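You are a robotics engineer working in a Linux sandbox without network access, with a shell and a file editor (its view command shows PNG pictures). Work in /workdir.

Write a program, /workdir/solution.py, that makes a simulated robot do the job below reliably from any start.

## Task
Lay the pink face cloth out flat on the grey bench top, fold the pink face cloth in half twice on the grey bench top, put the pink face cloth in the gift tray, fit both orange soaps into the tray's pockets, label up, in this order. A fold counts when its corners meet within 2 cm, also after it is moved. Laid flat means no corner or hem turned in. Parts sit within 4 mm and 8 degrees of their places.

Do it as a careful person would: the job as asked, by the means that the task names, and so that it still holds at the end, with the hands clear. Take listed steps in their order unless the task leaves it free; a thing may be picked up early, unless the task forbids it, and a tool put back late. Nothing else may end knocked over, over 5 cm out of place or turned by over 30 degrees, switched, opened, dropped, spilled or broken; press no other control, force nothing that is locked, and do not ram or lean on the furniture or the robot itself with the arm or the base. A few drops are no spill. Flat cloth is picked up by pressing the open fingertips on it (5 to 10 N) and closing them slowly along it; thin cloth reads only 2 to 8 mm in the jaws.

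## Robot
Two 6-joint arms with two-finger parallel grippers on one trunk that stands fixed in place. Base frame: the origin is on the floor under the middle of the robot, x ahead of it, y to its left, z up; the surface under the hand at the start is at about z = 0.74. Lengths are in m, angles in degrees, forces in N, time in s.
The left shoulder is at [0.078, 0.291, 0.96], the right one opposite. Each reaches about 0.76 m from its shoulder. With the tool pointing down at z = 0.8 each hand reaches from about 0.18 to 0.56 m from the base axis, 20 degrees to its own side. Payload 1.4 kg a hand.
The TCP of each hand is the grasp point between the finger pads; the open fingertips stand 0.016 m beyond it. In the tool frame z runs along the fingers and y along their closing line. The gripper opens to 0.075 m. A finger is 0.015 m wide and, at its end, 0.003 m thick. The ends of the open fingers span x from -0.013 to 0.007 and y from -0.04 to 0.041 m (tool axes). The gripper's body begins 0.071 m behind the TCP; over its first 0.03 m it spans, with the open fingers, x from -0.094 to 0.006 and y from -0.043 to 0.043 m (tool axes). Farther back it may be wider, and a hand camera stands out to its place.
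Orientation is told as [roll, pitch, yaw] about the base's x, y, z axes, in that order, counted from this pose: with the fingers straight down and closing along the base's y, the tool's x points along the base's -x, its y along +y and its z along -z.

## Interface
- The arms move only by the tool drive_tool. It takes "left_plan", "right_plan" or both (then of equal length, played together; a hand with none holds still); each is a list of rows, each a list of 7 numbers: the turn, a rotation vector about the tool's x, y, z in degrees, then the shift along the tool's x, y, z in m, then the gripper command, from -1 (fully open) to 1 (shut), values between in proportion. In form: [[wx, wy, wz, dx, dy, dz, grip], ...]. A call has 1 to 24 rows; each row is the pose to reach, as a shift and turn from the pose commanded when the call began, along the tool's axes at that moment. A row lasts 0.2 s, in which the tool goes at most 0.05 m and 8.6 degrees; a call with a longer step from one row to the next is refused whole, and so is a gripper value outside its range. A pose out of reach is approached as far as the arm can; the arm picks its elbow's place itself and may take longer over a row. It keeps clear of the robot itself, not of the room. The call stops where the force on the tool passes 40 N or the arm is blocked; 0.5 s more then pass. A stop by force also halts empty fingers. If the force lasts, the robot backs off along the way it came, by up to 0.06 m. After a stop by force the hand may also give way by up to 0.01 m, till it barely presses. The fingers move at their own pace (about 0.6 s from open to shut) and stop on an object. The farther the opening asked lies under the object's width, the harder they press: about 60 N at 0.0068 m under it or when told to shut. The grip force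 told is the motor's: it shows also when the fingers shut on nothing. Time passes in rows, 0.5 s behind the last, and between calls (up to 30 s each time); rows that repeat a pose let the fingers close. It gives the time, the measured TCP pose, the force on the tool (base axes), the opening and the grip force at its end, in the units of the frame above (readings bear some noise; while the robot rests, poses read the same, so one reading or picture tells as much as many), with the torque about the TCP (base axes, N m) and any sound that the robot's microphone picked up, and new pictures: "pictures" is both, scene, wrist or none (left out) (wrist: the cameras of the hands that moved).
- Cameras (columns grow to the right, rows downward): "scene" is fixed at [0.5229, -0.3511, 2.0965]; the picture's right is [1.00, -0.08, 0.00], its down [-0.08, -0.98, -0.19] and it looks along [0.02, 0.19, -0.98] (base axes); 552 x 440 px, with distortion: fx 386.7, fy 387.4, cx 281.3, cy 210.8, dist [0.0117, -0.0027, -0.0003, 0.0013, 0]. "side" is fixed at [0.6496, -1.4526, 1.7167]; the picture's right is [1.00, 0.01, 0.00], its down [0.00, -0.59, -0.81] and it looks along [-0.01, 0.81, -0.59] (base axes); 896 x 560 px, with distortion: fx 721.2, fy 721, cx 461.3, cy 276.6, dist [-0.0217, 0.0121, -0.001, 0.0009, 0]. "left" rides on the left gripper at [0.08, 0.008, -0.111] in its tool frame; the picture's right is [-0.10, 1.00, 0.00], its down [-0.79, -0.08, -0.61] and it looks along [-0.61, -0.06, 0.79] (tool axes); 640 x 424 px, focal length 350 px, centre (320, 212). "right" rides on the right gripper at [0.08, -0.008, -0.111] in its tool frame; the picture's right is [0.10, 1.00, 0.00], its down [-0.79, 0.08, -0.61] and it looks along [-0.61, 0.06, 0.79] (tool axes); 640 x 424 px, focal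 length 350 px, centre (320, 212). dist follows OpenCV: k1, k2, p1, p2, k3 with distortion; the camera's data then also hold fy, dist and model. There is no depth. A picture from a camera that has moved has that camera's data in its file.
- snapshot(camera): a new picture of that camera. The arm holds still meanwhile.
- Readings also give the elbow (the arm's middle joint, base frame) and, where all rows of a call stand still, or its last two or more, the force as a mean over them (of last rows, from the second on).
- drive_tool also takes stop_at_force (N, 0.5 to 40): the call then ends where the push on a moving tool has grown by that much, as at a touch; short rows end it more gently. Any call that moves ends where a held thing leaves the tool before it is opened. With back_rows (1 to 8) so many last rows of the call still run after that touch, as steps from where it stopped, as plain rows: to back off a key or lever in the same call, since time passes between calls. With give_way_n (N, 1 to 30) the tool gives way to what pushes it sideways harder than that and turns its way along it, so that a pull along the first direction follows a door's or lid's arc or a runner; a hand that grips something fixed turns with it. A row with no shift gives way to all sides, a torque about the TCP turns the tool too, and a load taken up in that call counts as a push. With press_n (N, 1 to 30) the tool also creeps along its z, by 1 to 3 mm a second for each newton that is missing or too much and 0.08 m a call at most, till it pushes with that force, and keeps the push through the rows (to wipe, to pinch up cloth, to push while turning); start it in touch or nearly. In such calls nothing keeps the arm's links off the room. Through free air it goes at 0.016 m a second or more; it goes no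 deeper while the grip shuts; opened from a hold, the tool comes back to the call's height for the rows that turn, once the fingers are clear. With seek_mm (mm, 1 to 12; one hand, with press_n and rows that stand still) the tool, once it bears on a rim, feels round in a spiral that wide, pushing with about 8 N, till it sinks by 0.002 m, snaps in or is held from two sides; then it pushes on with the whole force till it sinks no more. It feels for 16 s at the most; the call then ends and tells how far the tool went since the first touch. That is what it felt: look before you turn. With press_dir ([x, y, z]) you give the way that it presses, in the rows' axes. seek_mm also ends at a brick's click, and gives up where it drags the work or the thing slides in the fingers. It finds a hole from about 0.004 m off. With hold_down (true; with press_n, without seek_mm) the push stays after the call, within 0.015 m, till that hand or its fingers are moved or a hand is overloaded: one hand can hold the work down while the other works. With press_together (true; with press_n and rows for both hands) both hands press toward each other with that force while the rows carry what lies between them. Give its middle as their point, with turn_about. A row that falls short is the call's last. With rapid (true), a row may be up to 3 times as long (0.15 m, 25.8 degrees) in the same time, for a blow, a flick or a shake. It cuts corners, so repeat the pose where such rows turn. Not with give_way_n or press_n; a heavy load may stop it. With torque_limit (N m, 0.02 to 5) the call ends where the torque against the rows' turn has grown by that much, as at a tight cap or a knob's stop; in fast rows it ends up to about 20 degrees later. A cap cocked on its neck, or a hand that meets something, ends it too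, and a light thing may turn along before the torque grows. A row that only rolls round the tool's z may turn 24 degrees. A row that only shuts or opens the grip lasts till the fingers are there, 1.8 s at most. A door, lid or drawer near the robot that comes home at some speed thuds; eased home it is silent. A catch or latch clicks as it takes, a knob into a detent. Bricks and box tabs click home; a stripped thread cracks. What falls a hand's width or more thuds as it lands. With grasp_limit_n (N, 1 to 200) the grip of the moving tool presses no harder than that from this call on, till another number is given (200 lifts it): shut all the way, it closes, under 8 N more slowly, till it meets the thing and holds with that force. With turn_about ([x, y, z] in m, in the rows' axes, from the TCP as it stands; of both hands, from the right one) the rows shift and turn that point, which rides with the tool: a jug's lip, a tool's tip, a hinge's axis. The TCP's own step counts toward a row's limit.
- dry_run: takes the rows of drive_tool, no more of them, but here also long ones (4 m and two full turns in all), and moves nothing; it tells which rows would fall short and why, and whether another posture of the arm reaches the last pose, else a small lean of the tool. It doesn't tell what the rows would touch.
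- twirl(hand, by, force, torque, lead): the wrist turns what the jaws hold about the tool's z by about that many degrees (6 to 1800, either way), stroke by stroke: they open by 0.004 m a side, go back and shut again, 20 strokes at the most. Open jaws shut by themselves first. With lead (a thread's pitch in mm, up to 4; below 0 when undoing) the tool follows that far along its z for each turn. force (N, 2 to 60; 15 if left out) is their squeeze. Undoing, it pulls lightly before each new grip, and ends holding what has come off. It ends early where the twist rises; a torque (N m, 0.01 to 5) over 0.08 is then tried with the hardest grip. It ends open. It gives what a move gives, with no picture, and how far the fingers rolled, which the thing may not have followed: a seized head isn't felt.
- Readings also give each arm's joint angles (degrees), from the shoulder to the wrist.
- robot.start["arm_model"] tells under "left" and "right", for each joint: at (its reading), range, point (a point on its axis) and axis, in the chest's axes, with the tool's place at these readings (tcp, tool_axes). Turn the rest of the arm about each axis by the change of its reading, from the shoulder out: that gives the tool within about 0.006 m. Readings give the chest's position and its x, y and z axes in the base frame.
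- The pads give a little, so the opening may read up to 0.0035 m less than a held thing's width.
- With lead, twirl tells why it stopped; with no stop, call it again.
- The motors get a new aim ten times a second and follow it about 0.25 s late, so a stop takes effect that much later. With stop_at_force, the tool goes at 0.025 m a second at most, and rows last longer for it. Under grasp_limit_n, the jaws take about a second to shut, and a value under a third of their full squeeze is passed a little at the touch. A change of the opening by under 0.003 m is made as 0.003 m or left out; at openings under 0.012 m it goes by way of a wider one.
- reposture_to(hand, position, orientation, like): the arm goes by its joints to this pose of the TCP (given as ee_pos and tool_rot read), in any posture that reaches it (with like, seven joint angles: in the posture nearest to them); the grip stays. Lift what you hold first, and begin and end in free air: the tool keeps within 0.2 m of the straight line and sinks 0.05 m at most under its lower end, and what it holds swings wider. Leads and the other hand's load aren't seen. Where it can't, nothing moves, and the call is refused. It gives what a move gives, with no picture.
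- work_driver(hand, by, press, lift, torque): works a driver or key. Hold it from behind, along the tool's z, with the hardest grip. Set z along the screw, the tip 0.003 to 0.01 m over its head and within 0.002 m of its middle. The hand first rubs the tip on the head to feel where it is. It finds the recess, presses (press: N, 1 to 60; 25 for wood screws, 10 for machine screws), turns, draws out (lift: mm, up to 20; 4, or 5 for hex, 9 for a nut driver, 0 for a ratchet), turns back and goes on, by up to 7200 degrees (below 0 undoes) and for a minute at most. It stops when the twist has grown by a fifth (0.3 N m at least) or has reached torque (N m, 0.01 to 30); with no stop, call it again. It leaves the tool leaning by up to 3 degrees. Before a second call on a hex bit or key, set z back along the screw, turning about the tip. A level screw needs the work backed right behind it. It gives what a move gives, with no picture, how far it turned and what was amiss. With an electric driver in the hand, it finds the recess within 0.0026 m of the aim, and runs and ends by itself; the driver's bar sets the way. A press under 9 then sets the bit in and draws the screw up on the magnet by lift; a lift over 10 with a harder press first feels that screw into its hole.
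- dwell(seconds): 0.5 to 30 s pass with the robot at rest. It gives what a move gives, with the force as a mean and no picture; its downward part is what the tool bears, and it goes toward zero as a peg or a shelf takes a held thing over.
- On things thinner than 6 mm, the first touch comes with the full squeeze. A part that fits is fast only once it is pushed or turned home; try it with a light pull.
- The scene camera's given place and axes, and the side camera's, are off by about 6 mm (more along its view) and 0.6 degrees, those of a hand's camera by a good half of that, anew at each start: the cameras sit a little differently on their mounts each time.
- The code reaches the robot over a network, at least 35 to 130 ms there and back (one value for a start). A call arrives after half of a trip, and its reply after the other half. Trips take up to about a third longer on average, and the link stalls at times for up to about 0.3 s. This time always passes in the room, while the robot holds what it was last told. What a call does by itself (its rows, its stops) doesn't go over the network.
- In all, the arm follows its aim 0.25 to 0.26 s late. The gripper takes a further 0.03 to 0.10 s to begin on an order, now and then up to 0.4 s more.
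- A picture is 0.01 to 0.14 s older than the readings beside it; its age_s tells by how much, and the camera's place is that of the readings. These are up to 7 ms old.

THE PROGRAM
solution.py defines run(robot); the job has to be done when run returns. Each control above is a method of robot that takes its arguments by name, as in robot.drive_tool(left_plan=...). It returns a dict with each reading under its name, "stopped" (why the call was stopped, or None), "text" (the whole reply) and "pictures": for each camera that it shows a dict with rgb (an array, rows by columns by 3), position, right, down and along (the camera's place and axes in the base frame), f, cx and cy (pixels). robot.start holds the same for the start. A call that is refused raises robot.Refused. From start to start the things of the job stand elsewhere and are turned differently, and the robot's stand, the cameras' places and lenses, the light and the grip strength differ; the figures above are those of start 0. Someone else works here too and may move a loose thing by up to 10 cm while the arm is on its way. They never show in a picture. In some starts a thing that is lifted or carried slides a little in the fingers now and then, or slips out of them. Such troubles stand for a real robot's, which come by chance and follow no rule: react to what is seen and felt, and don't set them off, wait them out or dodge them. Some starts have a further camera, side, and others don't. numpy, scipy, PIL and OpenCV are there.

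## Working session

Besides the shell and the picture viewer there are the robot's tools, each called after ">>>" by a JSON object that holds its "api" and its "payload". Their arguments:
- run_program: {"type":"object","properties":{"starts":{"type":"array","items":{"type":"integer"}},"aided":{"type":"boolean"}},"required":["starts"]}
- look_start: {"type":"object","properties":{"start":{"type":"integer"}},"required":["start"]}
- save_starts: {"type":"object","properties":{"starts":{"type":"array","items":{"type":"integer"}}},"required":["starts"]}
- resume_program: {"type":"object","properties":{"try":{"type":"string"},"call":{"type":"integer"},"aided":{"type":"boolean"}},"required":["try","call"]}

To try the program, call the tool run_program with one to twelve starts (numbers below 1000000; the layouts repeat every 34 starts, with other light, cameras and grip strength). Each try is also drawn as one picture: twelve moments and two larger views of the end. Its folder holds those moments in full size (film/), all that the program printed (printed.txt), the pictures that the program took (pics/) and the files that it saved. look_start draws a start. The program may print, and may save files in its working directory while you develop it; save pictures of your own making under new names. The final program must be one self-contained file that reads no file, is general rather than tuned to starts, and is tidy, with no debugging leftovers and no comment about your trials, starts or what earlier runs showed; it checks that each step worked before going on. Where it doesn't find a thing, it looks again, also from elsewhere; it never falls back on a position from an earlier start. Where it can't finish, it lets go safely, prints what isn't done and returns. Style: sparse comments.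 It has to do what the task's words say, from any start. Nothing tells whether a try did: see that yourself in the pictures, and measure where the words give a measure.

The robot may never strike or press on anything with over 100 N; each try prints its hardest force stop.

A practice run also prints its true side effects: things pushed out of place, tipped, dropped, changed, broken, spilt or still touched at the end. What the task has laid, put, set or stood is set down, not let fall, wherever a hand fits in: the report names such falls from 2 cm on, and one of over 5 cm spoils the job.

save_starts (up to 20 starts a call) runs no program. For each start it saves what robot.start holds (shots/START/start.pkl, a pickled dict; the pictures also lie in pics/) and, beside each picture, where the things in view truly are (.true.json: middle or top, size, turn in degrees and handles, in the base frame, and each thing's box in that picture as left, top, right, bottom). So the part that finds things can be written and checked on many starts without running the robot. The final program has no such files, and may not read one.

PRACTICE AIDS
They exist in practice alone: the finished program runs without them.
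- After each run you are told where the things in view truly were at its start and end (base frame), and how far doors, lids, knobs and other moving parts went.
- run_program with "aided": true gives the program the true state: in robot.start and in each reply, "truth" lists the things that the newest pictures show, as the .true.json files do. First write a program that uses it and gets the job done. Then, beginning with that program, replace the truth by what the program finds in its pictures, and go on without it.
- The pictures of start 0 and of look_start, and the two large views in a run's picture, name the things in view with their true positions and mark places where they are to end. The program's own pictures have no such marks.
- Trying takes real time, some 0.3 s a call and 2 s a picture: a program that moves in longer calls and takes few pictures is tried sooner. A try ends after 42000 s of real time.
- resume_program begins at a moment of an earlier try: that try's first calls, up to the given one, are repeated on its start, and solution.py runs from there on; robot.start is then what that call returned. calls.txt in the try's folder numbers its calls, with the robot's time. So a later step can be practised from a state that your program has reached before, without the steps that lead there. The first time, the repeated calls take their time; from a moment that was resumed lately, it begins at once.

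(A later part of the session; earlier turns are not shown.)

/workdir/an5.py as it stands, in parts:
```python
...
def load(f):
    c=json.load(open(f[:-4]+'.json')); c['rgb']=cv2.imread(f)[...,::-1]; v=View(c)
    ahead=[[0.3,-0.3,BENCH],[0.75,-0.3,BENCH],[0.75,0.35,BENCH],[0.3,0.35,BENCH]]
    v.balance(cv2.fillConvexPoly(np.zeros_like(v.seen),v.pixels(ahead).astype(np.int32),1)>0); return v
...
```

```bash
cd /workdir; cat src/z_dev.py; cat an8.py; cat src/f_soap.py
```

```text
import time, traceback
np.set_printoptions(precision=3, suppress=True, linewidth=220)
LOG = open('log.txt', 'w'); T0 = time.time(); TRUTH = {}; NOW = [0]; VAR = {}
def log(*a): print(*a, file=LOG, flush=True)
def dev_reply(r):
    NOW[0] = r.get('time_s', NOW[0])
    soaps = []
    for t in r.get('truth') or []:
        TRUTH[t['name']] = t
        if 'guest soap' in t['name']: soaps.append(t)
    if soaps: TRUTH['soaps'] = soaps
    extra = [l for l in r['text'].split('\n') if l.startswith(('stopped', 'left hand', 'right hand', 'sound', 'heard'))]
    if extra: log('  |', str(extra)[:230])
def dev_show(rig, hands, tag):
    for h in ([hands] if isinstance(hands, str) else hands):
        p, R = rig.pose(h); L = rig.reply
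        log(f"  {tag:7s} t={L['time_s']:.0f} {h[0]} p={p} e={((p - rig.arms[h].goal[0]) * 1000).round(1)} rot={np.round(L[h + '_tool_rot'])} F={np.round(L.get(h + '_mean force', L[h + '_wrist_force']))} w={L[h + '_width']} ff={L[h + '_finger_force']}")
def dev_side(rig):
    try: dev_reply(rig.robot.snapshot(camera='side'))
    except Exception: pass
def dev_outline(o):
    c = TRUTH.get('pink face cloth'); s = ''
    if c:
        oc = np.array(c['own_corners']); s = f"open={c['lies_open']} top={c['top_z']} oc={oc.round(3).tolist()}"
    log(f"LOOK t={NOW[0]:.0f}/{time.time() - T0:.0f} area={o.area / CLOTH ** 2:.2f} angles={[round(k.angle) for k in o.corners]} {s}")
def dev_gaps(tag, u, v):
    c = TRUTH.get('pink face cloth')
    if not c: return
    oc = np.array(c['own_corners']); B = np.array([u, v])
    log('GAPS', tag, ' '.join(f"{i}-{j}:{((B @ (oc[i, :2] - oc[j, :2])) * 1000).round().astype(int).tolist()}" for i, j in ((1, 0), (2, 3), (0, 3), (1, 2))), 'z', ((oc[:, 2] - BENCH) * 1000).round().astype(int).tolist(), 'max', round(1000 * max(norm(a[:2] - b[:2]) for a in oc for b in oc)))
def which(robot):
    k = np.array(robot.start['pictures']['scene']['position'])
    return min(KEYS, key=lambda i: np.linalg.norm(KEYS[i] - k))

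def dev_pose(pose): return f"{(pose[0] * 1000).round(1)} {Rot.from_matrix(pose[1]).as_euler('xyz', degrees=True).round(1)}".replace('  ', ' ')
def dev_misfit():
    t = TRUTH.get('wooden gift tray')
    if not t: return ''
    tray = level_pose(t['centre'], 0.772, t['yaw'])
    fits = [(misfit(level_pose(s['centre'], s['centre'][2], s['yaw']), tray, k), s['tilt']) for s in TRUTH.get('soaps', []) for k in (0, 1)]
    return ' '.join(f"true {(f[0][0] * 1000).round(1)} {f[0][1]:.0f} {f[1]}" for f in fits if norm(f[0][0][:2]) < 0.04) + f" tray {t['centre'][:2]} {t['yaw']}"

def dev_resync(rig):
    for h in HANDS:
        R = tool(55 * SIGN[h]); p = over((0.21, 0.53 * SIGN[h]), 0.17, R)
        rig.reply = rig.robot.reposture_to(hand=h, position=p.tolist(), orientation=Rot.from_matrix(R @ DOWN).as_euler('xyz', degrees=True).tolist())
        rig.arms[h].sent = rig.arms[h].goal = (p, R)
def true_pairs(u, v):
    """fold 1: {hand: top - bottom}"""
    oc = np.array(TRUTH['pink face cloth']['own_corners']); k = np.argsort(-oc[:, :2] @ v); out = {}
    for h, pair in zip(HANDS, (k[:2], k[2:])):
        b, t = pair[np.argsort(oc[pair, 2])]; out[h] = (t, b)
    return out
def dev_state(tag, u, v):
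    c = TRUTH['pink face cloth']; oc = np.array(c['own_corners']); B = np.array([u, v]); P = VAR.get('pairs')
    if not P: return
    r = lambda a: np.round(np.asarray(a) * 1000).astype(int).tolist()
    A, Bq, C, D = P['right'][1], P['right'][0], P['left'][0], P['left'][1]
    d = lambda i, j: r(B @ (oc[i, :2] - oc[j, :2]))
    far = norm(oc[A, :2] - oc[D, :2]) > 0.15
    log('ST', tag, f"B-A{d(Bq, A)} C-D{d(C, D)}" if far else f"B{d(Bq, A)} C{d(C, A)} D{d(D, A)} max={round(1000 * max(norm(a[:2] - b[:2]) for a in oc for b in oc))}",
        'z', r(oc[[A, Bq, C, D], 2] - BENCH), 'A', r(B @ oc[A, :2]), *(['D', r(B @ oc[D, :2])] if far else []), 'top', r(c['top_z'] - BENCH), f't={NOW[0]:.0f}')
    SHOTS.append((NOW[0], tag, oc[[A, Bq, C, D]].tolist())); __import__('json').dump(SHOTS, open('shots.json', 'w'))
SHOTS = []
dev_gaps = dev_state
def dev_track(tag, job, u, v):
    """own corners (ordered as at the flat look) and fingertips, in u, v"""
    oc = np.array(TRUTH['pink face cloth']['own_corners'])[VAR['order']]; B = np.array([u, v])
    r = lambda a: np.round(np.asarray(a) * 1000).astype(int).tolist()
    f = lambda p: r(np.r_[B @ p[:2], p[2] - BENCH])
    log('TR', tag, 'L tip', f(tips(*job.rig.pose('left'))), 'C', f(oc[0]), 'D', f(oc[3]), 'sh', r(B @ job.shift['left']), '| R tip', f(tips(*job.rig.pose('right'))), 'B', f(oc[1]), 'A', f(oc[2]), 'sh', r(B @ job.shift['right']), 'top', r(TRUTH['pink face cloth']['top_z'] - BENCH))
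def dev_order(quad):
    oc = np.array(TRUTH['pink face cloth']['own_corners'])[:, :2]
    VAR['order'] = k = [int(np.argmin(np.linalg.norm((oc - oc.mean(0)) - (q - quad.mean(0)), axis=1))) for q in quad]
    VAR['pairs'] = dict(left=(k[0], k[3]), right=(k[1], k[2]))
def dev_bite(job, spots, u, v):
    job.rig.stay(HANDS, pictures='wrist'); dev_reply(job.rig.robot.snapshot(camera='scene')); dev_track('pinch', job, u, v)
    oc = np.array(TRUTH['pink face cloth']['own_corners'])[VAR['order']]
    log('BITE', *[f"{h[0]} gauged {(s.at - s.mark) @ u * 1000:.0f} true {265 - (oc[j, :2] - oc[i, :2]) @ u * 1000:.0f}" for (h, s), (i, j) in zip(spots.items(), ((0, 3), (1, 2)))])
def dev_view(job, tag, hand, xy, way):
    P = VAR['pairs']; oc = np.array(TRUTH['pink face cloth']['own_corners'])[[P['right'][1], P['right'][0], P['left'][0], P['left'][1]]]
    rig = job.rig; pic = dict(rig.reply['pictures'][hand]); pic['rgb'] = np.asarray(pic['rgb'], np.uint8)
    __import__('pickle').dump(dict(pic=pic, pose=rig.pose(hand), hand=hand, xy=xy + job.shift[hand], way=way, oc=oc, mounts=rig.arms[hand].mounts, floor=job.floor[hand]), open(f'view_{tag}_{NOW[0]:.0f}.pkl', 'wb'))
    log('  view', tag, hand)
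import sys,re,json,numpy as np
exec(open('src/a_base.py').read())
for d in sys.argv[1:]:
    S=json.load(open(f'runs/{d}/shots.json')); L=open(f'runs/{d}/log.txt').read().split('\n'); k=0; last=None; print('==',d); on=False
    for l in L:
        m=re.match(r'\s+(\w+)\s+t=(\d+) (\w) p=\[(.*?)\] e=\[(.*?)\] rot=\[(.*?)\].* w=([\d.]+)',l)
        if m: last=(np.array(m[4].split(),float),Rot.from_euler('xyz',np.array(m[6].split(),float),degrees=True).as_matrix()@DOWN,float(m[7]))
        if l.startswith('STOW') : on=True
        if on and re.search('gauge|LEVEL',l): print('    ',l.strip()[:80])
        if l.startswith('ST '):
            t,tag,oc=S[k]; k+=1; oc=np.array(oc)
            if tag in('held','up','lift','over','rim','down','stow') and last:
                p,R,w=last; tp=tips(p,R); y=R[:2,1]/norm(R[:2,1]); 
                if tag in('held','down','rim','stow') and y@(oc[3,:2]-tp[:2])<0: y=-y
                rel=np.c_[(oc[:,:2]-tp[:2])@y,(oc[:,:2]-tp[:2])@left_of(y),oc[:,2]-tp[2]]*1000
                print(f'{tag:5s} z={(tp[2]-BENCH)*1000:.0f} lean={np.degrees(np.arcsin(R[:2,2]@y)):.0f} pitch={np.degrees(np.arcsin(R[:2,2]@left_of(y))):.0f} w={w*1000:.1f}',rel.round().astype(int).tolist(),np.linalg.norm(rel,axis=1).round().astype(int))

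# ---------------------------------------------------------------- the soaps

def seat_of(tray, pocket, flip=0, lift=0.0):
    """The pose of a soap in a pocket, or `lift` above that."""
    return carried(tray, (POCKETS[pocket] + UP * (SOAP[2] - POCKET_DEPTH + lift), rz(math.radians(90 + flip))))


def hand_for(soap, held):
    """The hand's pose that puts a soap, `held` so in its frame, at a pose."""
    R = soap[1] @ held[1].T
    return soap[0] - R @ held[0], R


def misfit(soap, tray, pocket):
    """How a soap lies off its seat: the shift in the tray's axes, the yaw and the tilt."""
    p, R = within(seat_of(tray, pocket), soap)
    return p, wrap(bearing(R[:, 0]), 180), math.degrees(math.acos(min(R[2, 2], 1)))


class Soaps:
    def __init__(self, rig):
        self.rig = rig
        self.seated = set()

    def is_placed(self, soap, tray):
        return any(norm(misfit(soap, tray, k)[0][:2]) < 0.04 for k in self.seated)

    def survey(self):
        tray = self.rig.search(find_tray, 'the tray')
        soaps = self.rig.search(lambda view: [s for s in find_soaps(view) if not self.is_placed(s, tray)], 'a soap')
        log('SURVEY', NOW[0], tray[0], round(bearing(tray[1][:, 0])), [s[0] for s in soaps], DBG); DBG.clear()  #DEV
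        return tray, soaps

    def plan(self, soap, tray):
        """Hand, hold, pocket and flip with which the hand reaches both the soap and its seat."""
        def strain(hand, p, R):
            out = np.r_[unit(p[:2] - base_of(hand)[:2]), 0]
            if not reaches(hand, p, R):
                return math.inf
            return 5 * sum(not reaches(hand, p + k * out + z * UP, R)
                           for k, z in ((-0.01, -0.01), (-0.025, 0), (0.015, 0.02), (0.03, 0.04)))

        plans = []
        for hand, yaw, pitch in itertools.product(HANDS, (90, -90, 0, 180), range(-36, 41, 4)):
            R = tool(yaw, pitch)
            held = within((-TIP * R[:, 2] + 0.009 * abs(R[2, 0]) * UP, R), (np.zeros(3), np.eye(3)))
            cost = 0.6 * abs(pitch) + 6 * (yaw % 180 == 0) + strain(hand, *hand_for(soap, held))
            for pocket, flip in itertools.product({0, 1} - self.seated, (0, 180)) if cost < math.inf else ():
                plans.append((cost + strain(hand, *hand_for(seat_of(tray, pocket, flip), held)),
                              hand, held, pocket, flip))
        plans = [p for p in plans if p[0] < math.inf]
        return min(plans, key=lambda p: p[0])[1:] if plans else None

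    def reach(self, hand, soap, held, lift=0.0):
        p, R = hand_for(soap, held)
        end = tips(p, R)
        return leaning(hand, end[:2], end[2] - BENCH + lift, R)

    def bring(self, hand, pose, step=0.012, within=0.001):
        """Go to a pose with care and take a picture there."""
        done = self.rig.move({hand: [(*pose, None)]}, step=step, hold=1)
        self.rig.settle([hand], within, 3)
        self.rig.stay([hand], pictures='wrist')
        dev_show(self.rig, hand, 'bring')  #DEV
        return done

    def look_for(self, hand, soap, tray):
        """The soap nearest to where one is expected, as the hand's camera sees it, or None."""
        view, xy = self.rig.hand_view(hand), soap[0][:2]
        rough = sorted(find_soaps(view, xy - 0.17, xy + 0.17, soap[0][2]), key=lambda s: norm(s[0] - soap[0]))
        for guess in rough + [soap]:
            found = sight_soap(view, guess)
            log('  soap', guess[0], DBG, None if found is None else dev_pose(found)); DBG.clear()  #DEV
            if found is not None and not self.is_placed(found, tray):
                flip = 180 * (found[1][:, 0] @ soap[1][:, 0] < 0)
                return found[0], found[1] @ rz(math.radians(flip))
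        return None

    def take(self, hand, soap, held, tray):
        """Grip a soap and lift it; returns how it then lies in the hand and where it lay, or None."""
        rig = self.rig
        size = 2 * abs(held[1][1]) @ SOAP
        rig.travel({hand: self.reach(hand, soap, held, 0.11)}, size + 0.018,
                   then={hand: [(*self.reach(hand, soap, held, 0.075), None)]}, hold=1, pictures='wrist')
        for look in range(4):
            seen = self.look_for(hand, soap, tray)
            if seen is None:
                return None
            soap, moved = seen, norm(seen[0] - soap[0])
            if look and moved < 0.008:
                break
            self.bring(hand, self.reach(hand, soap, held, 0.06 if moved > 0.06 else 0.026), 0.02, 0.002)
        self.bring(hand, self.reach(hand, soap, held), 0.008, 0.002)
        log('  at soap', dev_pose(within(rig.pose(hand), sight_soap(rig.hand_view(hand), soap) or soap)), 'want', dev_pose(held), DBG); DBG.clear()  #DEV
        rig.grip([hand], 0.0, hold=3, grasp_limit_n=20)
        dev_show(rig, hand, 'grip')  #DEV
        if abs(rig.width(hand) - size) > 0.006:
            return None
        rig.move({hand: [(*self.reach(hand, soap, held, 0.056), None)]}, step=0.014, hold=1, pictures='wrist')
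        held = self.in_hand(hand, rig.hand_view(hand), held)
        return held and (held, soap)

    def in_hand(self, hand, view, held):
        """How the soap now lies in the hand; None if it is gone."""
        if self.rig.width(hand) < 0.03:
            return None
        pose = self.rig.pose(hand)
        seen = sight_soap(view, carried(pose, held), 0.005)
        log('  held', None if seen is None else dev_pose(within(pose, seen)), DBG); DBG.clear()  #DEV
        return held if seen is None else within(pose, seen)

    def take_stock(self, hand, held, tray):
        """How the soap lies in the hand and where the tray is, by the last picture; None if either is lost."""
        view = self.rig.hand_view(hand)
        held = self.in_hand(hand, view, held)
        if held is None:
            return None
        view.hide(points_of(carried(self.rig.pose(hand), held), CUBE * (SOAP + 0.001)))
        tray = sight_tray(view, tray)
        log('  tray', None if tray is None else dev_pose(tray), DBG); DBG.clear()  #DEV
        return tray and (held, tray)

    def set_in(self, hand, held, tray, pocket, flip):
        """Steer the held soap over the pocket by sight and circle it in; returns the tray's pose, or None."""
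        rig = self.rig

        def at(xy, height):
            p, R = seat_of(tray, pocket, flip, POCKET_DEPTH + height)
            return self.reach(hand, (p + np.r_[xy, 0], R), held)

        if not rig.travel({hand: at((0, 0), 0.037)}, hold=1, pictures='wrist'):
            return None
        looks, pushes, pushed = 0, 0, False
        while pushes < 6 and looks < 8:
            stock = self.take_stock(hand, held, tray)
            if stock is None:
                return None
            held, tray = stock
            soap = carried(rig.pose(hand), held)
            off, yaw, tilt = misfit(soap, tray, pocket)
            log(f'  MISFIT {off * 1000} {yaw:.1f} {tilt:.1f} | {dev_misfit()}')  #DEV
            bias = 0.002 * bool(pushes) * heading(120 * pushes)
            looks += 1
            if pushed and off[2] < POCKET_DEPTH - 0.0028 and abs(off[:2]).max() < 0.0035:
                rig.grip([hand], rig.width(hand) + 0.009, hold=2)
                rig.move({hand: [(*self.reach(hand, soap, held, 0.035), None)]}, step=0.01, hold=1, pictures='wrist')
                return tray
            if pushed:
                rig.move({hand: [(*at(bias, 0.012), None)]}, step=0.01)
                looks, pushes, pushed = 0, pushes + 1, False
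            elif (off[2] < POCKET_DEPTH + 0.01 and abs(yaw) < 2 + 0.5 * looks
                  and norm(soap[0][:2] - seat_of(tray, pocket)[0][:2] - bias) < 0.001 + 0.0004 * looks):
                radii = np.array([0, 2, 3, 4, 4, 5, 5, 6, 6, 7, 7, 7, 6, 5, 4, 2, 0]) / 1000
                rig.move({hand: [(*at(bias + r * heading(51 * k), -0.003 - 0.0005 * k), None)
                                 for k, r in enumerate(radii)]}, step=0.007, hold=1, pictures='wrist')
                dev_show(rig, hand, 'lower')  #DEV
                looks, pushed = 0, True
                continue
            self.bring(hand, at(bias, 0.02 if norm(off[:2]) > 0.015 else 0.006))
        return None

    def put_back(self, hand, held, soap):
        rig = self.rig
        rig.rise([hand], 0.09)
        rig.travel({hand: self.reach(hand, soap, held, 0.05)})
        rig.move({hand: [(*self.reach(hand, soap, held, -0.002), None)]}, step=0.01, hold=1)
        rig.grip([hand], rig.width(hand) + 0.015, hold=2)

    def is_seated(self, hand, tray, pocket):
        view = self.rig.hand_view(hand)
        soap, tray = sight_soap(view, seat_of(tray, pocket), 0.004), sight_tray(view, tray)
        if soap is None or tray is None:
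            log('  SEATED?', DBG); DBG.clear()  #DEV
            return False
        off, yaw, tilt = misfit(soap, tray, pocket)
        log(f'  SEATED {off * 1000} {yaw:.1f} {tilt:.1f} | {dev_misfit()}', DBG); DBG.clear()  #DEV
        return abs(off[:2]).max() < 0.004 and off[2] < 0.0025 and abs(yaw) < 6 and tilt < 10

    def move_one(self, soap, tray, hand, held, pocket, flip):
        log('PLAN', hand, dev_pose(held), pocket, flip)  #DEV
        taken = self.take(hand, soap, held, tray)
        if taken:
            tray = self.set_in(hand, taken[0], tray, pocket, flip)
            if tray and self.is_seated(hand, tray, pocket):
                self.seated.add(pocket)
            elif self.rig.width(hand) > 0.03 and self.rig.squeeze(hand) > 3:
                self.put_back(hand, *taken)

    def fill(self):
        for _ in range(VAR.get('soap_attempts', 8)):
            tray, soaps = self.survey()
            for soap in soaps:
                plan = self.plan(soap, tray)
                if plan:
                    self.move_one(soap, tray, *plan)
                    break
            if len(self.seated) == 2:
                return
        raise Failed(f'{2 - len(self.seated)} of the soaps not seated')
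```

```bash
cd /workdir; python3 an8.py 040_start0 040_start6 040_start7 040_start11 040_start13 040_start14 040_start16 040_start17 040_start20 040_start21 040_start23 2>&1 | cut -c1-190
```

```text
== 040_start0
     gauge r in=-5.5 side=-6.2 level=12.8
     LEVEL r layers=4 bench=3.1 step=9.8 trim=0.7
held  z=8 lean=42 pitch=3 w=8.9 [[109, 53, -5], [113, 57, 0], [114, 61, 11], [97, 54, 17]] [121 126 130 112]
over  z=173 lean=39 pitch=-1 w=8.3 [[-33, 37, -127], [-10, 51, -127], [3, 53, -125], [10, 60, -90]] [136 137 135 108]
down  z=22 lean=41 pitch=-0 w=8.1 [[73, 39, -20], [104, 56, -17], [114, 54, -5], [84, 59, 11]] [ 85 119 127 103]
stow  z=63 lean=14 pitch=-1 w=50.4 [[101, 41, -61], [132, 58, -56], [140, 56, -43], [108, 61, -30]] [126 155 157 128]
     gauge r in=-3.6 side=-7.1 level=12.3
     LEVEL r layers=4 bench=2.6 step=9.8 trim=0.7
held  z=9 lean=42 pitch=1 w=8.1 [[89, 40, -7], [116, 56, 1], [119, 54, 14], [88, 61, 21]] [ 97 129 131 109]
over  z=180 lean=39 pitch=3 w=7.2 [[-21, 42, -117], [2, 70, -118], [17, 66, -118], [13, 80, -66]] [126 137 136 104]
down  z=25 lean=40 pitch=1 w=7.2 [[82, 56, -18], [104, 74, -7], [115, 70, 2], [78, 84, 12]] [101 128 135 115]
stow  z=66 lean=14 pitch=1 w=50.4 [[105, 47, -59], [127, 63, -48], [139, 57, -39], [103, 75, -30]] [129 150 155 131]
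== 040_start6
     gauge r in=-6.2 side=-8.6 level=17.3
     gauge r in=-2.0 side=-4.0 level=17.2
     LEVEL r layers=4 bench=6.9 step=10.4 trim=1.2
held  z=17 lean=43 pitch=3 w=8.6 [[114, 40, -14], [115, 36, -8], [124, 30, 2], [100, 40, 6]] [122 121 128 108]
over  z=182 lean=40 pitch=0 w=7.9 [[-23, 32, -140], [8, 39, -131], [21, 27, -134], [25, 41, -101]] [145 137 138 112]
down  z=32 lean=41 pitch=-0 w=7.9 [[86, 31, -30], [111, 35, -13], [119, 25, -6], [91, 39, -2]] [ 97 117 122  99]
stow  z=75 lean=16 pitch=-0 w=49.5 [[124, 42, -72], [130, 38, -65], [139, 28, -57], [109, 41, -51]] [149 150 152 127]
     gauge r in=-6.4 side=-7.0 level=16.7
     gauge r in=-4.5 side=-4.8 level=17.2
     LEVEL r layers=4 bench=6.3 step=10.9 trim=1.7
held  z=16 lean=44 pitch=3 w=7.9 [[110, 42, -13], [115, 39, -6], [125, 28, 2], [95, 42, 8]] [119 121 128 104]
over  z=185 lean=41 pitch=-1 w=7.2 [[-8, 47, -136], [20, 50, -125], [29, 34, -129], [33, 53, -94]] [144 136 137 113]
down  z=39 lean=42 pitch=-1 w=7.2 [[62, 49, -31], [88, 45, -17], [91, 34, 1], [76, 53, -10]] [ 85 100  97  94]
stow  z=81 lean=16 pitch=0 w=49.9 [[86, 53, -73], [111, 49, -58], [115, 37, -43], [98, 56, -52]] [124 135 128 124]
== 040_start7
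     gauge r in=0.8 side=-1.2 level=12.2
     LEVEL r layers=4 bench=2.2 step=10.0 trim=0.9
held  z=8 lean=42 pitch=1 w=8.6 [[96, 37, -5], [103, 45, 0], [109, 58, 1], [89, 45, 18]] [103 113 123 101]
over  z=179 lean=40 pitch=0 w=7.9 [[-19, 27, -117], [-10, 41, -116], [3, 45, -117], [16, 44, -83]] [121 123 125  95]
down  z=27 lean=40 pitch=0 w=7.9 [[90, 38, -24], [98, 47, -19], [108, 48, -12], [84, 44, -2]] [101 111 119  95]
stow  z=71 lean=15 pitch=0 w=50.0 [[117, 17, -68], [126, 24, -63], [136, 24, -56], [112, 24, -45]] [136 143 149 123]
     gauge r in=-1.2 side=-1.7 level=11.0
     LEVEL r layers=4 bench=2.7 step=9.3 trim=0.3
held  z=10 lean=40 pitch=7 w=7.9 [[99, 37, -7], [107, 45, -2], [115, 47, 4], [85, 46, 17]] [106 116 124  98]
over  z=185 lean=39 pitch=5 w=7.6 [[-1, 39, -122], [15, 51, -110], [28, 46, -113], [31, 55, -70]] [128 122 125  94]
down  z=30 lean=40 pitch=5 w=7.6 [[96, 43, -22], [106, 52, -17], [118, 47, -10], [83, 56, 0]] [108 119 127 100]
stow  z=72 lean=14 pitch=4 w=50.4 [[119, 44, -64], [129, 53, -60], [141, 47, -52], [107, 56, -43]] [142 152 157 128]
== 040_start11
     gauge r in=-8.5 side=7.5 level=14.3
     gauge r in=-4.1 side=0.7 level=14.2
     LEVEL r layers=4 bench=4.7 step=9.6 trim=0.5
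held  z=13 lean=42 pitch=-1 w=8.6 [[102, 35, -10], [109, 37, -5], [114, 52, 1], [99, 48, 15]] [108 115 126 111]
over  z=181 lean=-40 pitch=-0 w=8.5 [[20, -30, -127], [2, -51, -115], [-12, -56, -117], [-22, -64, -83]] [132 126 130 107]
down  z=23 lean=40 pitch=0 w=8.3 [[80, 23, -21], [99, 48, -18], [108, 53, -6], [82, 62, 1]] [ 86 111 120 103]
stow  z=66 lean=14 pitch=0 w=49.6 [[103, 23, -64], [121, 48, -60], [130, 53, -49], [105, 61, -42]] [123 143 149 129]
     gauge r in=-2.5 side=-0.2 level=11.1
     LEVEL r layers=4 bench=1.0 step=10.2 trim=1.0
held  z=8 lean=42 pitch=3 w=7.8 [[83, 23, -6], [98, 50, -2], [107, 56, 9], [81, 63, 16]] [ 87 110 121 104]
over  z=180 lean=40 pitch=-1 w=7.7 [[-15, 28, -120], [5, 50, -108], [22, 48, -112], [23, 60, -78]] [124 119 123 101]
down  z=22 lean=40 pitch=-1 w=7.7 [[76, 29, -15], [95, 50, -10], [115, 54, -7], [83, 68, 10]] [ 83 108 127 108]
down  z=21 lean=40 pitch=-1 w=7.7 [[53, 26, -14], [79, 46, -12], [97, 49, -12], [74, 64, 9]] [ 61  92 109  98]
stow  z=72 lean=15 pitch=-0 w=49.8 [[72, 30, -65], [97, 51, -62], [116, 55, -63], [92, 69, -41]] [102 126 142 122]
== 040_start13
     gauge r in=0.1 side=1.8 level=9.1
     LEVEL r layers=4 bench=0.3 step=8.8 trim=-0.1
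held  z=5 lean=40 pitch=0 w=7.8 [[92, 59, -2], [107, 49, 0], [97, 73, 5], [85, 71, 14]] [109 118 121 111]
over  z=170 lean=38 pitch=-1 w=7.6 [[-20, 45, -123], [1, 51, -111], [9, 58, -99], [18, 58, -81]] [133 122 116 102]
down  z=14 lean=39 pitch=0 w=7.6 [[86, 46, -12], [104, 56, 3], [94, 60, 13], [81, 60, 15]] [ 98 118 113 102]
stow  z=65 lean=14 pitch=-0 w=49.6 [[106, 54, -63], [121, 61, -48], [113, 64, -38], [99, 64, -36]] [135 144 135 124]
     gauge r in=0.8 side=-2.8 level=8.9
     LEVEL r layers=4 bench=0.2 step=8.7 trim=-0.2
held  z=4 lean=40 pitch=1 w=9.5 [[98, 63, -1], [102, 60, 7], [95, 65, 16], [80, 65, 20]] [116 119 116 105]
over  z=179 lean=39 pitch=-1 w=9.0 [[-15, 47, -121], [4, 64, -105], [21, 56, -94], [26, 59, -68]] [130 123 111  94]
down  z=25 lean=40 pitch=-1 w=9.0 [[47, 47, -18], [73, 61, -7], [80, 52, 0], [62, 58, 11]] [69 96 95 86]
stow  z=70 lean=13 pitch=-1 w=50.1 [[75, 47, -63], [101, 60, -52], [108, 51, -45], [92, 55, -34]] [109 129 128 113]
== 040_start14
     gauge r in=3.2 side=-2.9 level=10.8
     LEVEL r layers=4 bench=1.6 step=9.9 trim=0.8
held  z=7 lean=41 pitch=-4 w=9.1 [[90, 51, -4], [100, 45, 1], [101, 63, 2], [90, 60, 17]] [103 110 119 109]
over  z=172 lean=40 pitch=-7 w=8.5 [[-14, 41, -115], [6, 55, -104], [18, 59, -101], [29, 61, -78]] [123 118 118 103]
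down  z=27 lean=40 pitch=-5 w=8.5 [[80, 46, -24], [94, 49, -22], [100, 56, -14], [84, 60, -4]] [ 95 108 116 103]
stow  z=64 lean=15 pitch=-6 w=49.9 [[99, 49, -61], [112, 52, -59], [117, 60, -51], [101, 62, -40]] [126 137 141 125]
     gauge r in=4.7 side=-5.5 level=10.8
     LEVEL r layers=4 bench=1.5 step=10.0 trim=0.8
held  z=6 lean=41 pitch=-5 w=8.8 [[81, 55, -3], [94, 59, 0], [98, 66, 8], [80, 68, 18]] [ 98 111 118 106]
over  z=176 lean=42 pitch=-10 w=8.3 [[-8, 37, -108], [6, 50, -101], [17, 51, -101], [21, 59, -73]] [115 113 115  97]
down  z=34 lean=40 pitch=-5 w=8.3 [[70, 43, -27], [82, 67, -21], [90, 70, -4], [67, 74, -1]] [ 87 108 114 100]
stow  z=72 lean=15 pitch=-6 w=49.8 [[96, 34, -65], [109, 58, -59], [117, 60, -42], [95, 65, -38]] [121 137 138 121]
== 040_start16
     gauge r in=-2.6 side=-4.3 level=12.9
     LEVEL r layers=4 bench=3.1 step=9.8 trim=0.7
held  z=12 lean=42 pitch=3 w=8.0 [[104, 50, -9], [113, 50, -4], [114, 51, 4], [99, 48, 14]] [116 124 125 110]
over  z=177 lean=39 pitch=0 w=7.1 [[-39, 33, -131], [-12, 41, -133], [0, 40, -132], [7, 52, -99]] [140 139 138 112]
down  z=29 lean=40 pitch=0 w=7.1 [[94, 53, -26], [110, 46, -26], [116, 43, -15], [87, 52, -3]] [111 122 125 102]
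stow  z=72 lean=15 pitch=0 w=50.3 [[119, 57, -69], [135, 51, -69], [140, 48, -57], [112, 56, -46]] [149 160 159 133]
     gauge r in=-7.2 side=-4.8 level=12.9
     gauge r in=-0.4 side=-2.8 level=12.9
     LEVEL r layers=4 bench=2.9 step=10.1 trim=0.9
held  z=10 lean=42 pitch=3 w=7.6 [[96, 52, -7], [111, 45, -7], [116, 42, 5], [85, 51, 14]] [109 120 123 100]
over  z=184 lean=40 pitch=-1 w=7.0 [[-21, 36, -123], [0, 51, -120], [23, 52, -116], [23, 63, -77]] [130 130 129 102]
down  z=33 lean=40 pitch=-1 w=7.0 [[88, 47, -26], [107, 66, -13], [115, 62, 1], [85, 71, 4]] [102 126 130 111]
down  z=33 lean=40 pitch=0 w=6.9 [[63, 44, -26], [82, 63, -14], [92, 59, 1], [61, 69, 2]] [ 81 105 109  92]
stow  z=73 lean=14 pitch=-0 w=50.3 [[87, 45, -66], [106, 64, -54], [115, 61, -39], [84, 70, -38]] [118 135 136 116]
== 040_start17
     gauge r in=-3.6 side=-4.6 level=17.7
     LEVEL r layers=4 bench=7.3 step=10.6 trim=1.4
held  z=21 lean=45 pitch=6 w=8.6 [[103, 44, -18], [110, 37, -12], [108, 51, -3], [96, 55, 2]] [114 117 120 110]
over  z=183 lean=41 pitch=-0 w=7.8 [[-30, 26, -146], [2, 34, -141], [17, 40, -138], [15, 53, -109]] [151 145 145 122]
down  z=33 lean=44 pitch=1 w=7.8 [[71, 44, -30], [83, 32, -30], [113, 41, -24], [87, 53, -12]] [ 89  94 123 102]
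stow  z=75 lean=16 pitch=-0 w=50.0 [[87, 46, -72], [125, 33, -72], [129, 41, -64], [105, 54, -56]] [121 148 150 130]
     gauge r in=-2.0 side=-5.4 level=19.1
     LEVEL r layers=4 bench=7.5 step=11.8 trim=2.4
held  z=24 lean=47 pitch=3 w=8.9 [[73, 41, -21], [110, 25, -21], [116, 32, -14], [92, 47, -6]] [ 86 115 121 104]
over  z=191 lean=42 pitch=-1 w=7.8 [[-20, 47, -135], [13, 53, -132], [34, 46, -130], [37, 64, -101]] [145 143 142 126]
down  z=37 lean=44 pitch=0 w=7.8 [[42, 49, -29], [104, 43, -17], [113, 45, 1], [86, 70, 17]] [ 71 114 122 112]
stow  z=81 lean=16 pitch=0 w=50.0 [[69, 53, -73], [131, 47, -56], [137, 48, -36], [108, 73, -26]] [113 150 149 133]
== 040_start20
     gauge r in=3.2 side=-7.5 level=12.7
     LEVEL r layers=4 bench=1.4 step=11.3 trim=2.0
held  z=8 lean=43 pitch=1 w=9.0 [[97, 33, -5], [110, 38, 0], [106, 43, 8], [96, 19, 24]] [103 116 115 100]
over  z=174 lean=40 pitch=0 w=8.4 [[-7, 52, -111], [20, 52, -114], [29, 46, -104], [26, 27, -85]] [123 127 117  93]
down  z=21 lean=42 pitch=0 w=8.4 [[79, 39, -18], [103, 45, -14], [106, 33, -6], [93, 18, 2]] [ 90 113 111  94]
stow  z=67 lean=15 pitch=-0 w=50.1 [[101, 53, -64], [125, 59, -60], [126, 48, -51], [112, 30, -44]] [131 150 144 124]
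     gauge r in=-2.2 side=-10.1 level=12.2
     LEVEL r layers=4 bench=1.6 step=10.6 trim=1.4
held  z=7 lean=42 pitch=1 w=9.0 [[97, 46, -4], [119, 50, 1], [119, 39, 9], [103, 22, 16]] [107 129 125 106]
over  z=185 lean=40 pitch=4 w=7.8 [[-1, 54, -113], [3, 67, -108], [29, 51, -99], [35, 38, -73]] [125 127 115  90]
down  z=29 lean=42 pitch=3 w=7.8 [[87, 48, -21], [96, 63, -18], [112, 43, -7], [95, 32, 0]] [102 116 120 100]
stow  z=74 lean=15 pitch=1 w=50.1 [[107, 41, -66], [116, 55, -63], [131, 34, -53], [113, 24, -45]] [132 143 145 124]
== 040_start21
     gauge r in=-0.7 side=5.6 level=8.1
     LEVEL r layers=4 bench=1.4 step=8.5 trim=-0.5
held  z=2 lean=38 pitch=9 w=7.9 [[106, 35, 1], [113, 31, 6], [115, 46, 15], [99, 51, 18]] [111 117 125 113]
over  z=170 lean=37 pitch=8 w=7.9 [[-6, 42, -114], [11, 47, -108], [26, 46, -103], [30, 59, -72]] [122 119 116  98]
down  z=18 lean=37 pitch=8 w=7.9 [[100, 39, -15], [111, 40, -10], [116, 41, 1], [86, 57, 2]] [108 119 123 104]
stow  z=65 lean=14 pitch=8 w=50.0 [[115, 41, -62], [127, 43, -57], [131, 43, -46], [104, 59, -45]] [137 146 145 127]
     gauge r in=2.6 side=0.9 level=8.8
     LEVEL r layers=4 bench=0.4 step=8.5 trim=-0.5
held  z=3 lean=39 pitch=0 w=7.6 [[97, 51, 0], [108, 54, 5], [111, 54, 17], [80, 68, 16]] [109 120 125 106]
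over  z=183 lean=39 pitch=3 w=7.2 [[-9, 43, -129], [7, 56, -114], [23, 50, -113], [19, 72, -67]] [136 127 125 100]
down  z=34 lean=40 pitch=1 w=7.2 [[90, 59, -26], [103, 59, -20], [108, 55, 2], [72, 76, -12]] [111 120 121 105]
down  z=33 lean=40 pitch=-0 w=7.2 [[69, 61, -25], [82, 60, -19], [86, 56, 4], [56, 78, -9]] [ 95 103 103  97]
stow  z=68 lean=14 pitch=0 w=50.4 [[90, 56, -60], [103, 55, -54], [109, 51, -30], [82, 73, -44]] [122 129 124 118]
== 040_start23
     gauge r in=-6.1 side=7.0 level=18.4
     gauge r in=-5.1 side=5.4 level=18.9
     LEVEL r layers=4 bench=8.7 step=10.3 trim=1.1
held  z=24 lean=45 pitch=-1 w=8.6 [[112, -12, -21], [111, 11, -21], [117, 22, -21], [94, 13, 0]] [115 114 121  95]
over  z=184 lean=-40 pitch=1 w=8.1 [[10, -14, -147], [9, -30, -137], [-2, -36, -136], [-21, -39, -93]] [148 140 140 103]
down  z=39 lean=42 pitch=0 w=8.1 [[88, -5, -37], [107, 18, -36], [113, 24, -27], [84, 24, -12]] [ 95 115 119  88]
stow  z=77 lean=15 pitch=0 w=50.2 [[104, 3, -75], [122, 26, -74], [128, 33, -65], [97, 32, -51]] [128 145 147 114]
     gauge r in=-4.8 side=-10.9 level=20.5
     LEVEL r layers=4 bench=9.3 step=11.2 trim=1.9
held  z=24 lean=46 pitch=3 w=7.8 [[97, 10, -22], [114, 34, -21], [119, 40, -11], [87, 39, 2]] [100 121 126  95]
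over  z=188 lean=41 pitch=0 w=7.3 [[2, 64, -138], [6, 82, -133], [21, 80, -132], [26, 86, -77]] [152 156 156 118]
down  z=42 lean=41 pitch=1 w=7.3 [[91, 60, -7], [113, 67, -20], [118, 75, -8], [79, 76, 10]] [110 133 140 110]
stow  z=82 lean=15 pitch=-0 w=50.0 [[114, 57, -47], [137, 63, -57], [140, 71, -45], [100, 74, -31]] [135 161 163 128]
```

```bash
cd /workdir; cat shots/0/*scene.true.json | head -120; ls runs/040_start0 runs/040_start0/pics | head -150
```

```text
runs/040_start0:
calls.txt
film
film.png
log.txt
pics
printed.txt
shots.json
solution.py
view_packL_219.pkl
view_packL_267.pkl
view_packR_184.pkl
view_tray_316.pkl

runs/040_start0/pics:
000_left.json
000_left.png
000_right.json
000_right.png
000_scene.json
000_scene.png
000_side.json
000_side.png
003_scene.json
003_scene.png
005_left.json
005_left.png
011_left.json
011_left.png
024_scene.json
024_scene.png
028_left.json
028_left.png
028_right.json
028_right.png
031_left.json
031_left.png
031_right.json
031_right.png
042_scene.json
042_scene.png
046_left.json
046_left.png
046_right.json
046_right.png
051_left.json
051_left.png
051_right.json
051_right.png
060_side.json
060_side.png
070_scene.json
070_scene.png
074_left.json
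074_left.png
074_right.json
074_right.png
078_left.json
078_left.png
078_right.json
078_right.png
084_left.json
084_left.png
084_right.json
084_right.png
087_left.json
087_left.png
087_right.json
087_right.png
088_scene.json
088_scene.png
093_left.json
093_left.png
093_right.json
093_right.png
097_left.json
097_left.png
097_right.json
097_right.png
102_left.json
102_left.png
102_right.json
102_right.png
104_left.json
104_left.png
104_right.json
104_right.png
107_left.json
107_left.png
107_right.json
107_right.png
109_left.json
109_left.png
109_right.json
109_right.png
116_scene.json
116_scene.png
118_left.json
118_left.png
121_left.json
121_left.png
127_left.json
127_left.png
129_left.json
129_left.png
137_left.json
137_left.png
140_left.json
140_left.png
145_left.json
145_left.png
147_left.json
147_left.png
149_left.json
149_left.png
151_left.json
151_left.png
158_scene.json
158_scene.png
161_right.json
161_right.png
168_left.json
168_left.png
174_left.json
174_left.png
187_scene.json
187_scene.png
189_left.json
189_left.png
194_right.json
194_right.png
198_right.json
198_right.png
203_right.json
203_right.png
205_right.json
205_right.png
210_right.json
210_right.png
212_right.json
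212_right.png
214_right.json
214_right.png
221_scene.json
221_scene.png
223_left.json
223_left.png
228_right.json
228_right.png
231_right.jsoncat: 'shots/0/*scene.true.json': No such file or directory
```

```bash
cd /workdir; find shots -name "*scene*.true.json" | head -2; cat $(find shots -name "*scene*.true.json" | head -1) | python3 -c "
import json,sys
d=json.load(sys.stdin)
for t in (d if isinstance(d,list) else d.get('things',d)): print(t)
"; cat runs/040_start0/printed.txt | head -40
```

```text
shots/3/pics/000_scene.true.json
shots/23/pics/000_scene.true.json
{'name': 'pink face cloth', 'centre': [0.609, 0.209, 0.757], 'corners': [[0.484, 0.196, 0.745], [0.717, 0.137, 0.749], [0.667, 0.26, 0.758], [0.521, 0.265, 0.748]], 'top_z': 0.791, 'own_corners': [[0.583, 0.229, 0.743], [0.484, 0.196, 0.745], [0.522, 0.184, 0.76], [0.68, 0.132, 0.744]], 'lies_open': 0.36, 'box': [199, 284, 283, 338]}
{'name': 'grey bench top', 'top': [0.545, -0.18, 0.74], 'size': [1.18, 0.78], 'yaw': -90.0}
{'name': 'gift tray', 'top': [0.497, -0.19, 0.745], 'size': [0.194, 0.194], 'yaw': -136.0}
{'name': 'wooden gift tray', 'centre': [0.475, -0.211, 0.756], 'size': [0.268, 0.206, 0.032], 'yaw': -136.0, 'tilt': 0, 'foot_top_z': [0.74, 0.772], 'box': [224, 129, 332, 226]}
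{'name': 'lemongrass guest soap', 'centre': [0.235, -0.256, 0.754], 'size': [0.052, 0.04, 0.02], 'yaw': -84.0, 'tilt': 0, 'foot_top_z': [0.744, 0.764], 'box': [346, 145, 363, 165]}
{'name': 'lemongrass guest soap', 'centre': [0.244, -0.333, 0.754], 'size': [0.052, 0.04, 0.02], 'yaw': -84.0, 'tilt': 0, 'foot_top_z': [0.744, 0.764], 'box': [341, 124, 357, 142]}
{'name': 'white soap tray', 'centre': [0.24, -0.295, 0.744], 'size': [0.17, 0.066, 0.008], 'yaw': -84.0, 'tilt': 0, 'foot_top_z': [0.74, 0.748], 'box': [336, 120, 366, 171]}
```

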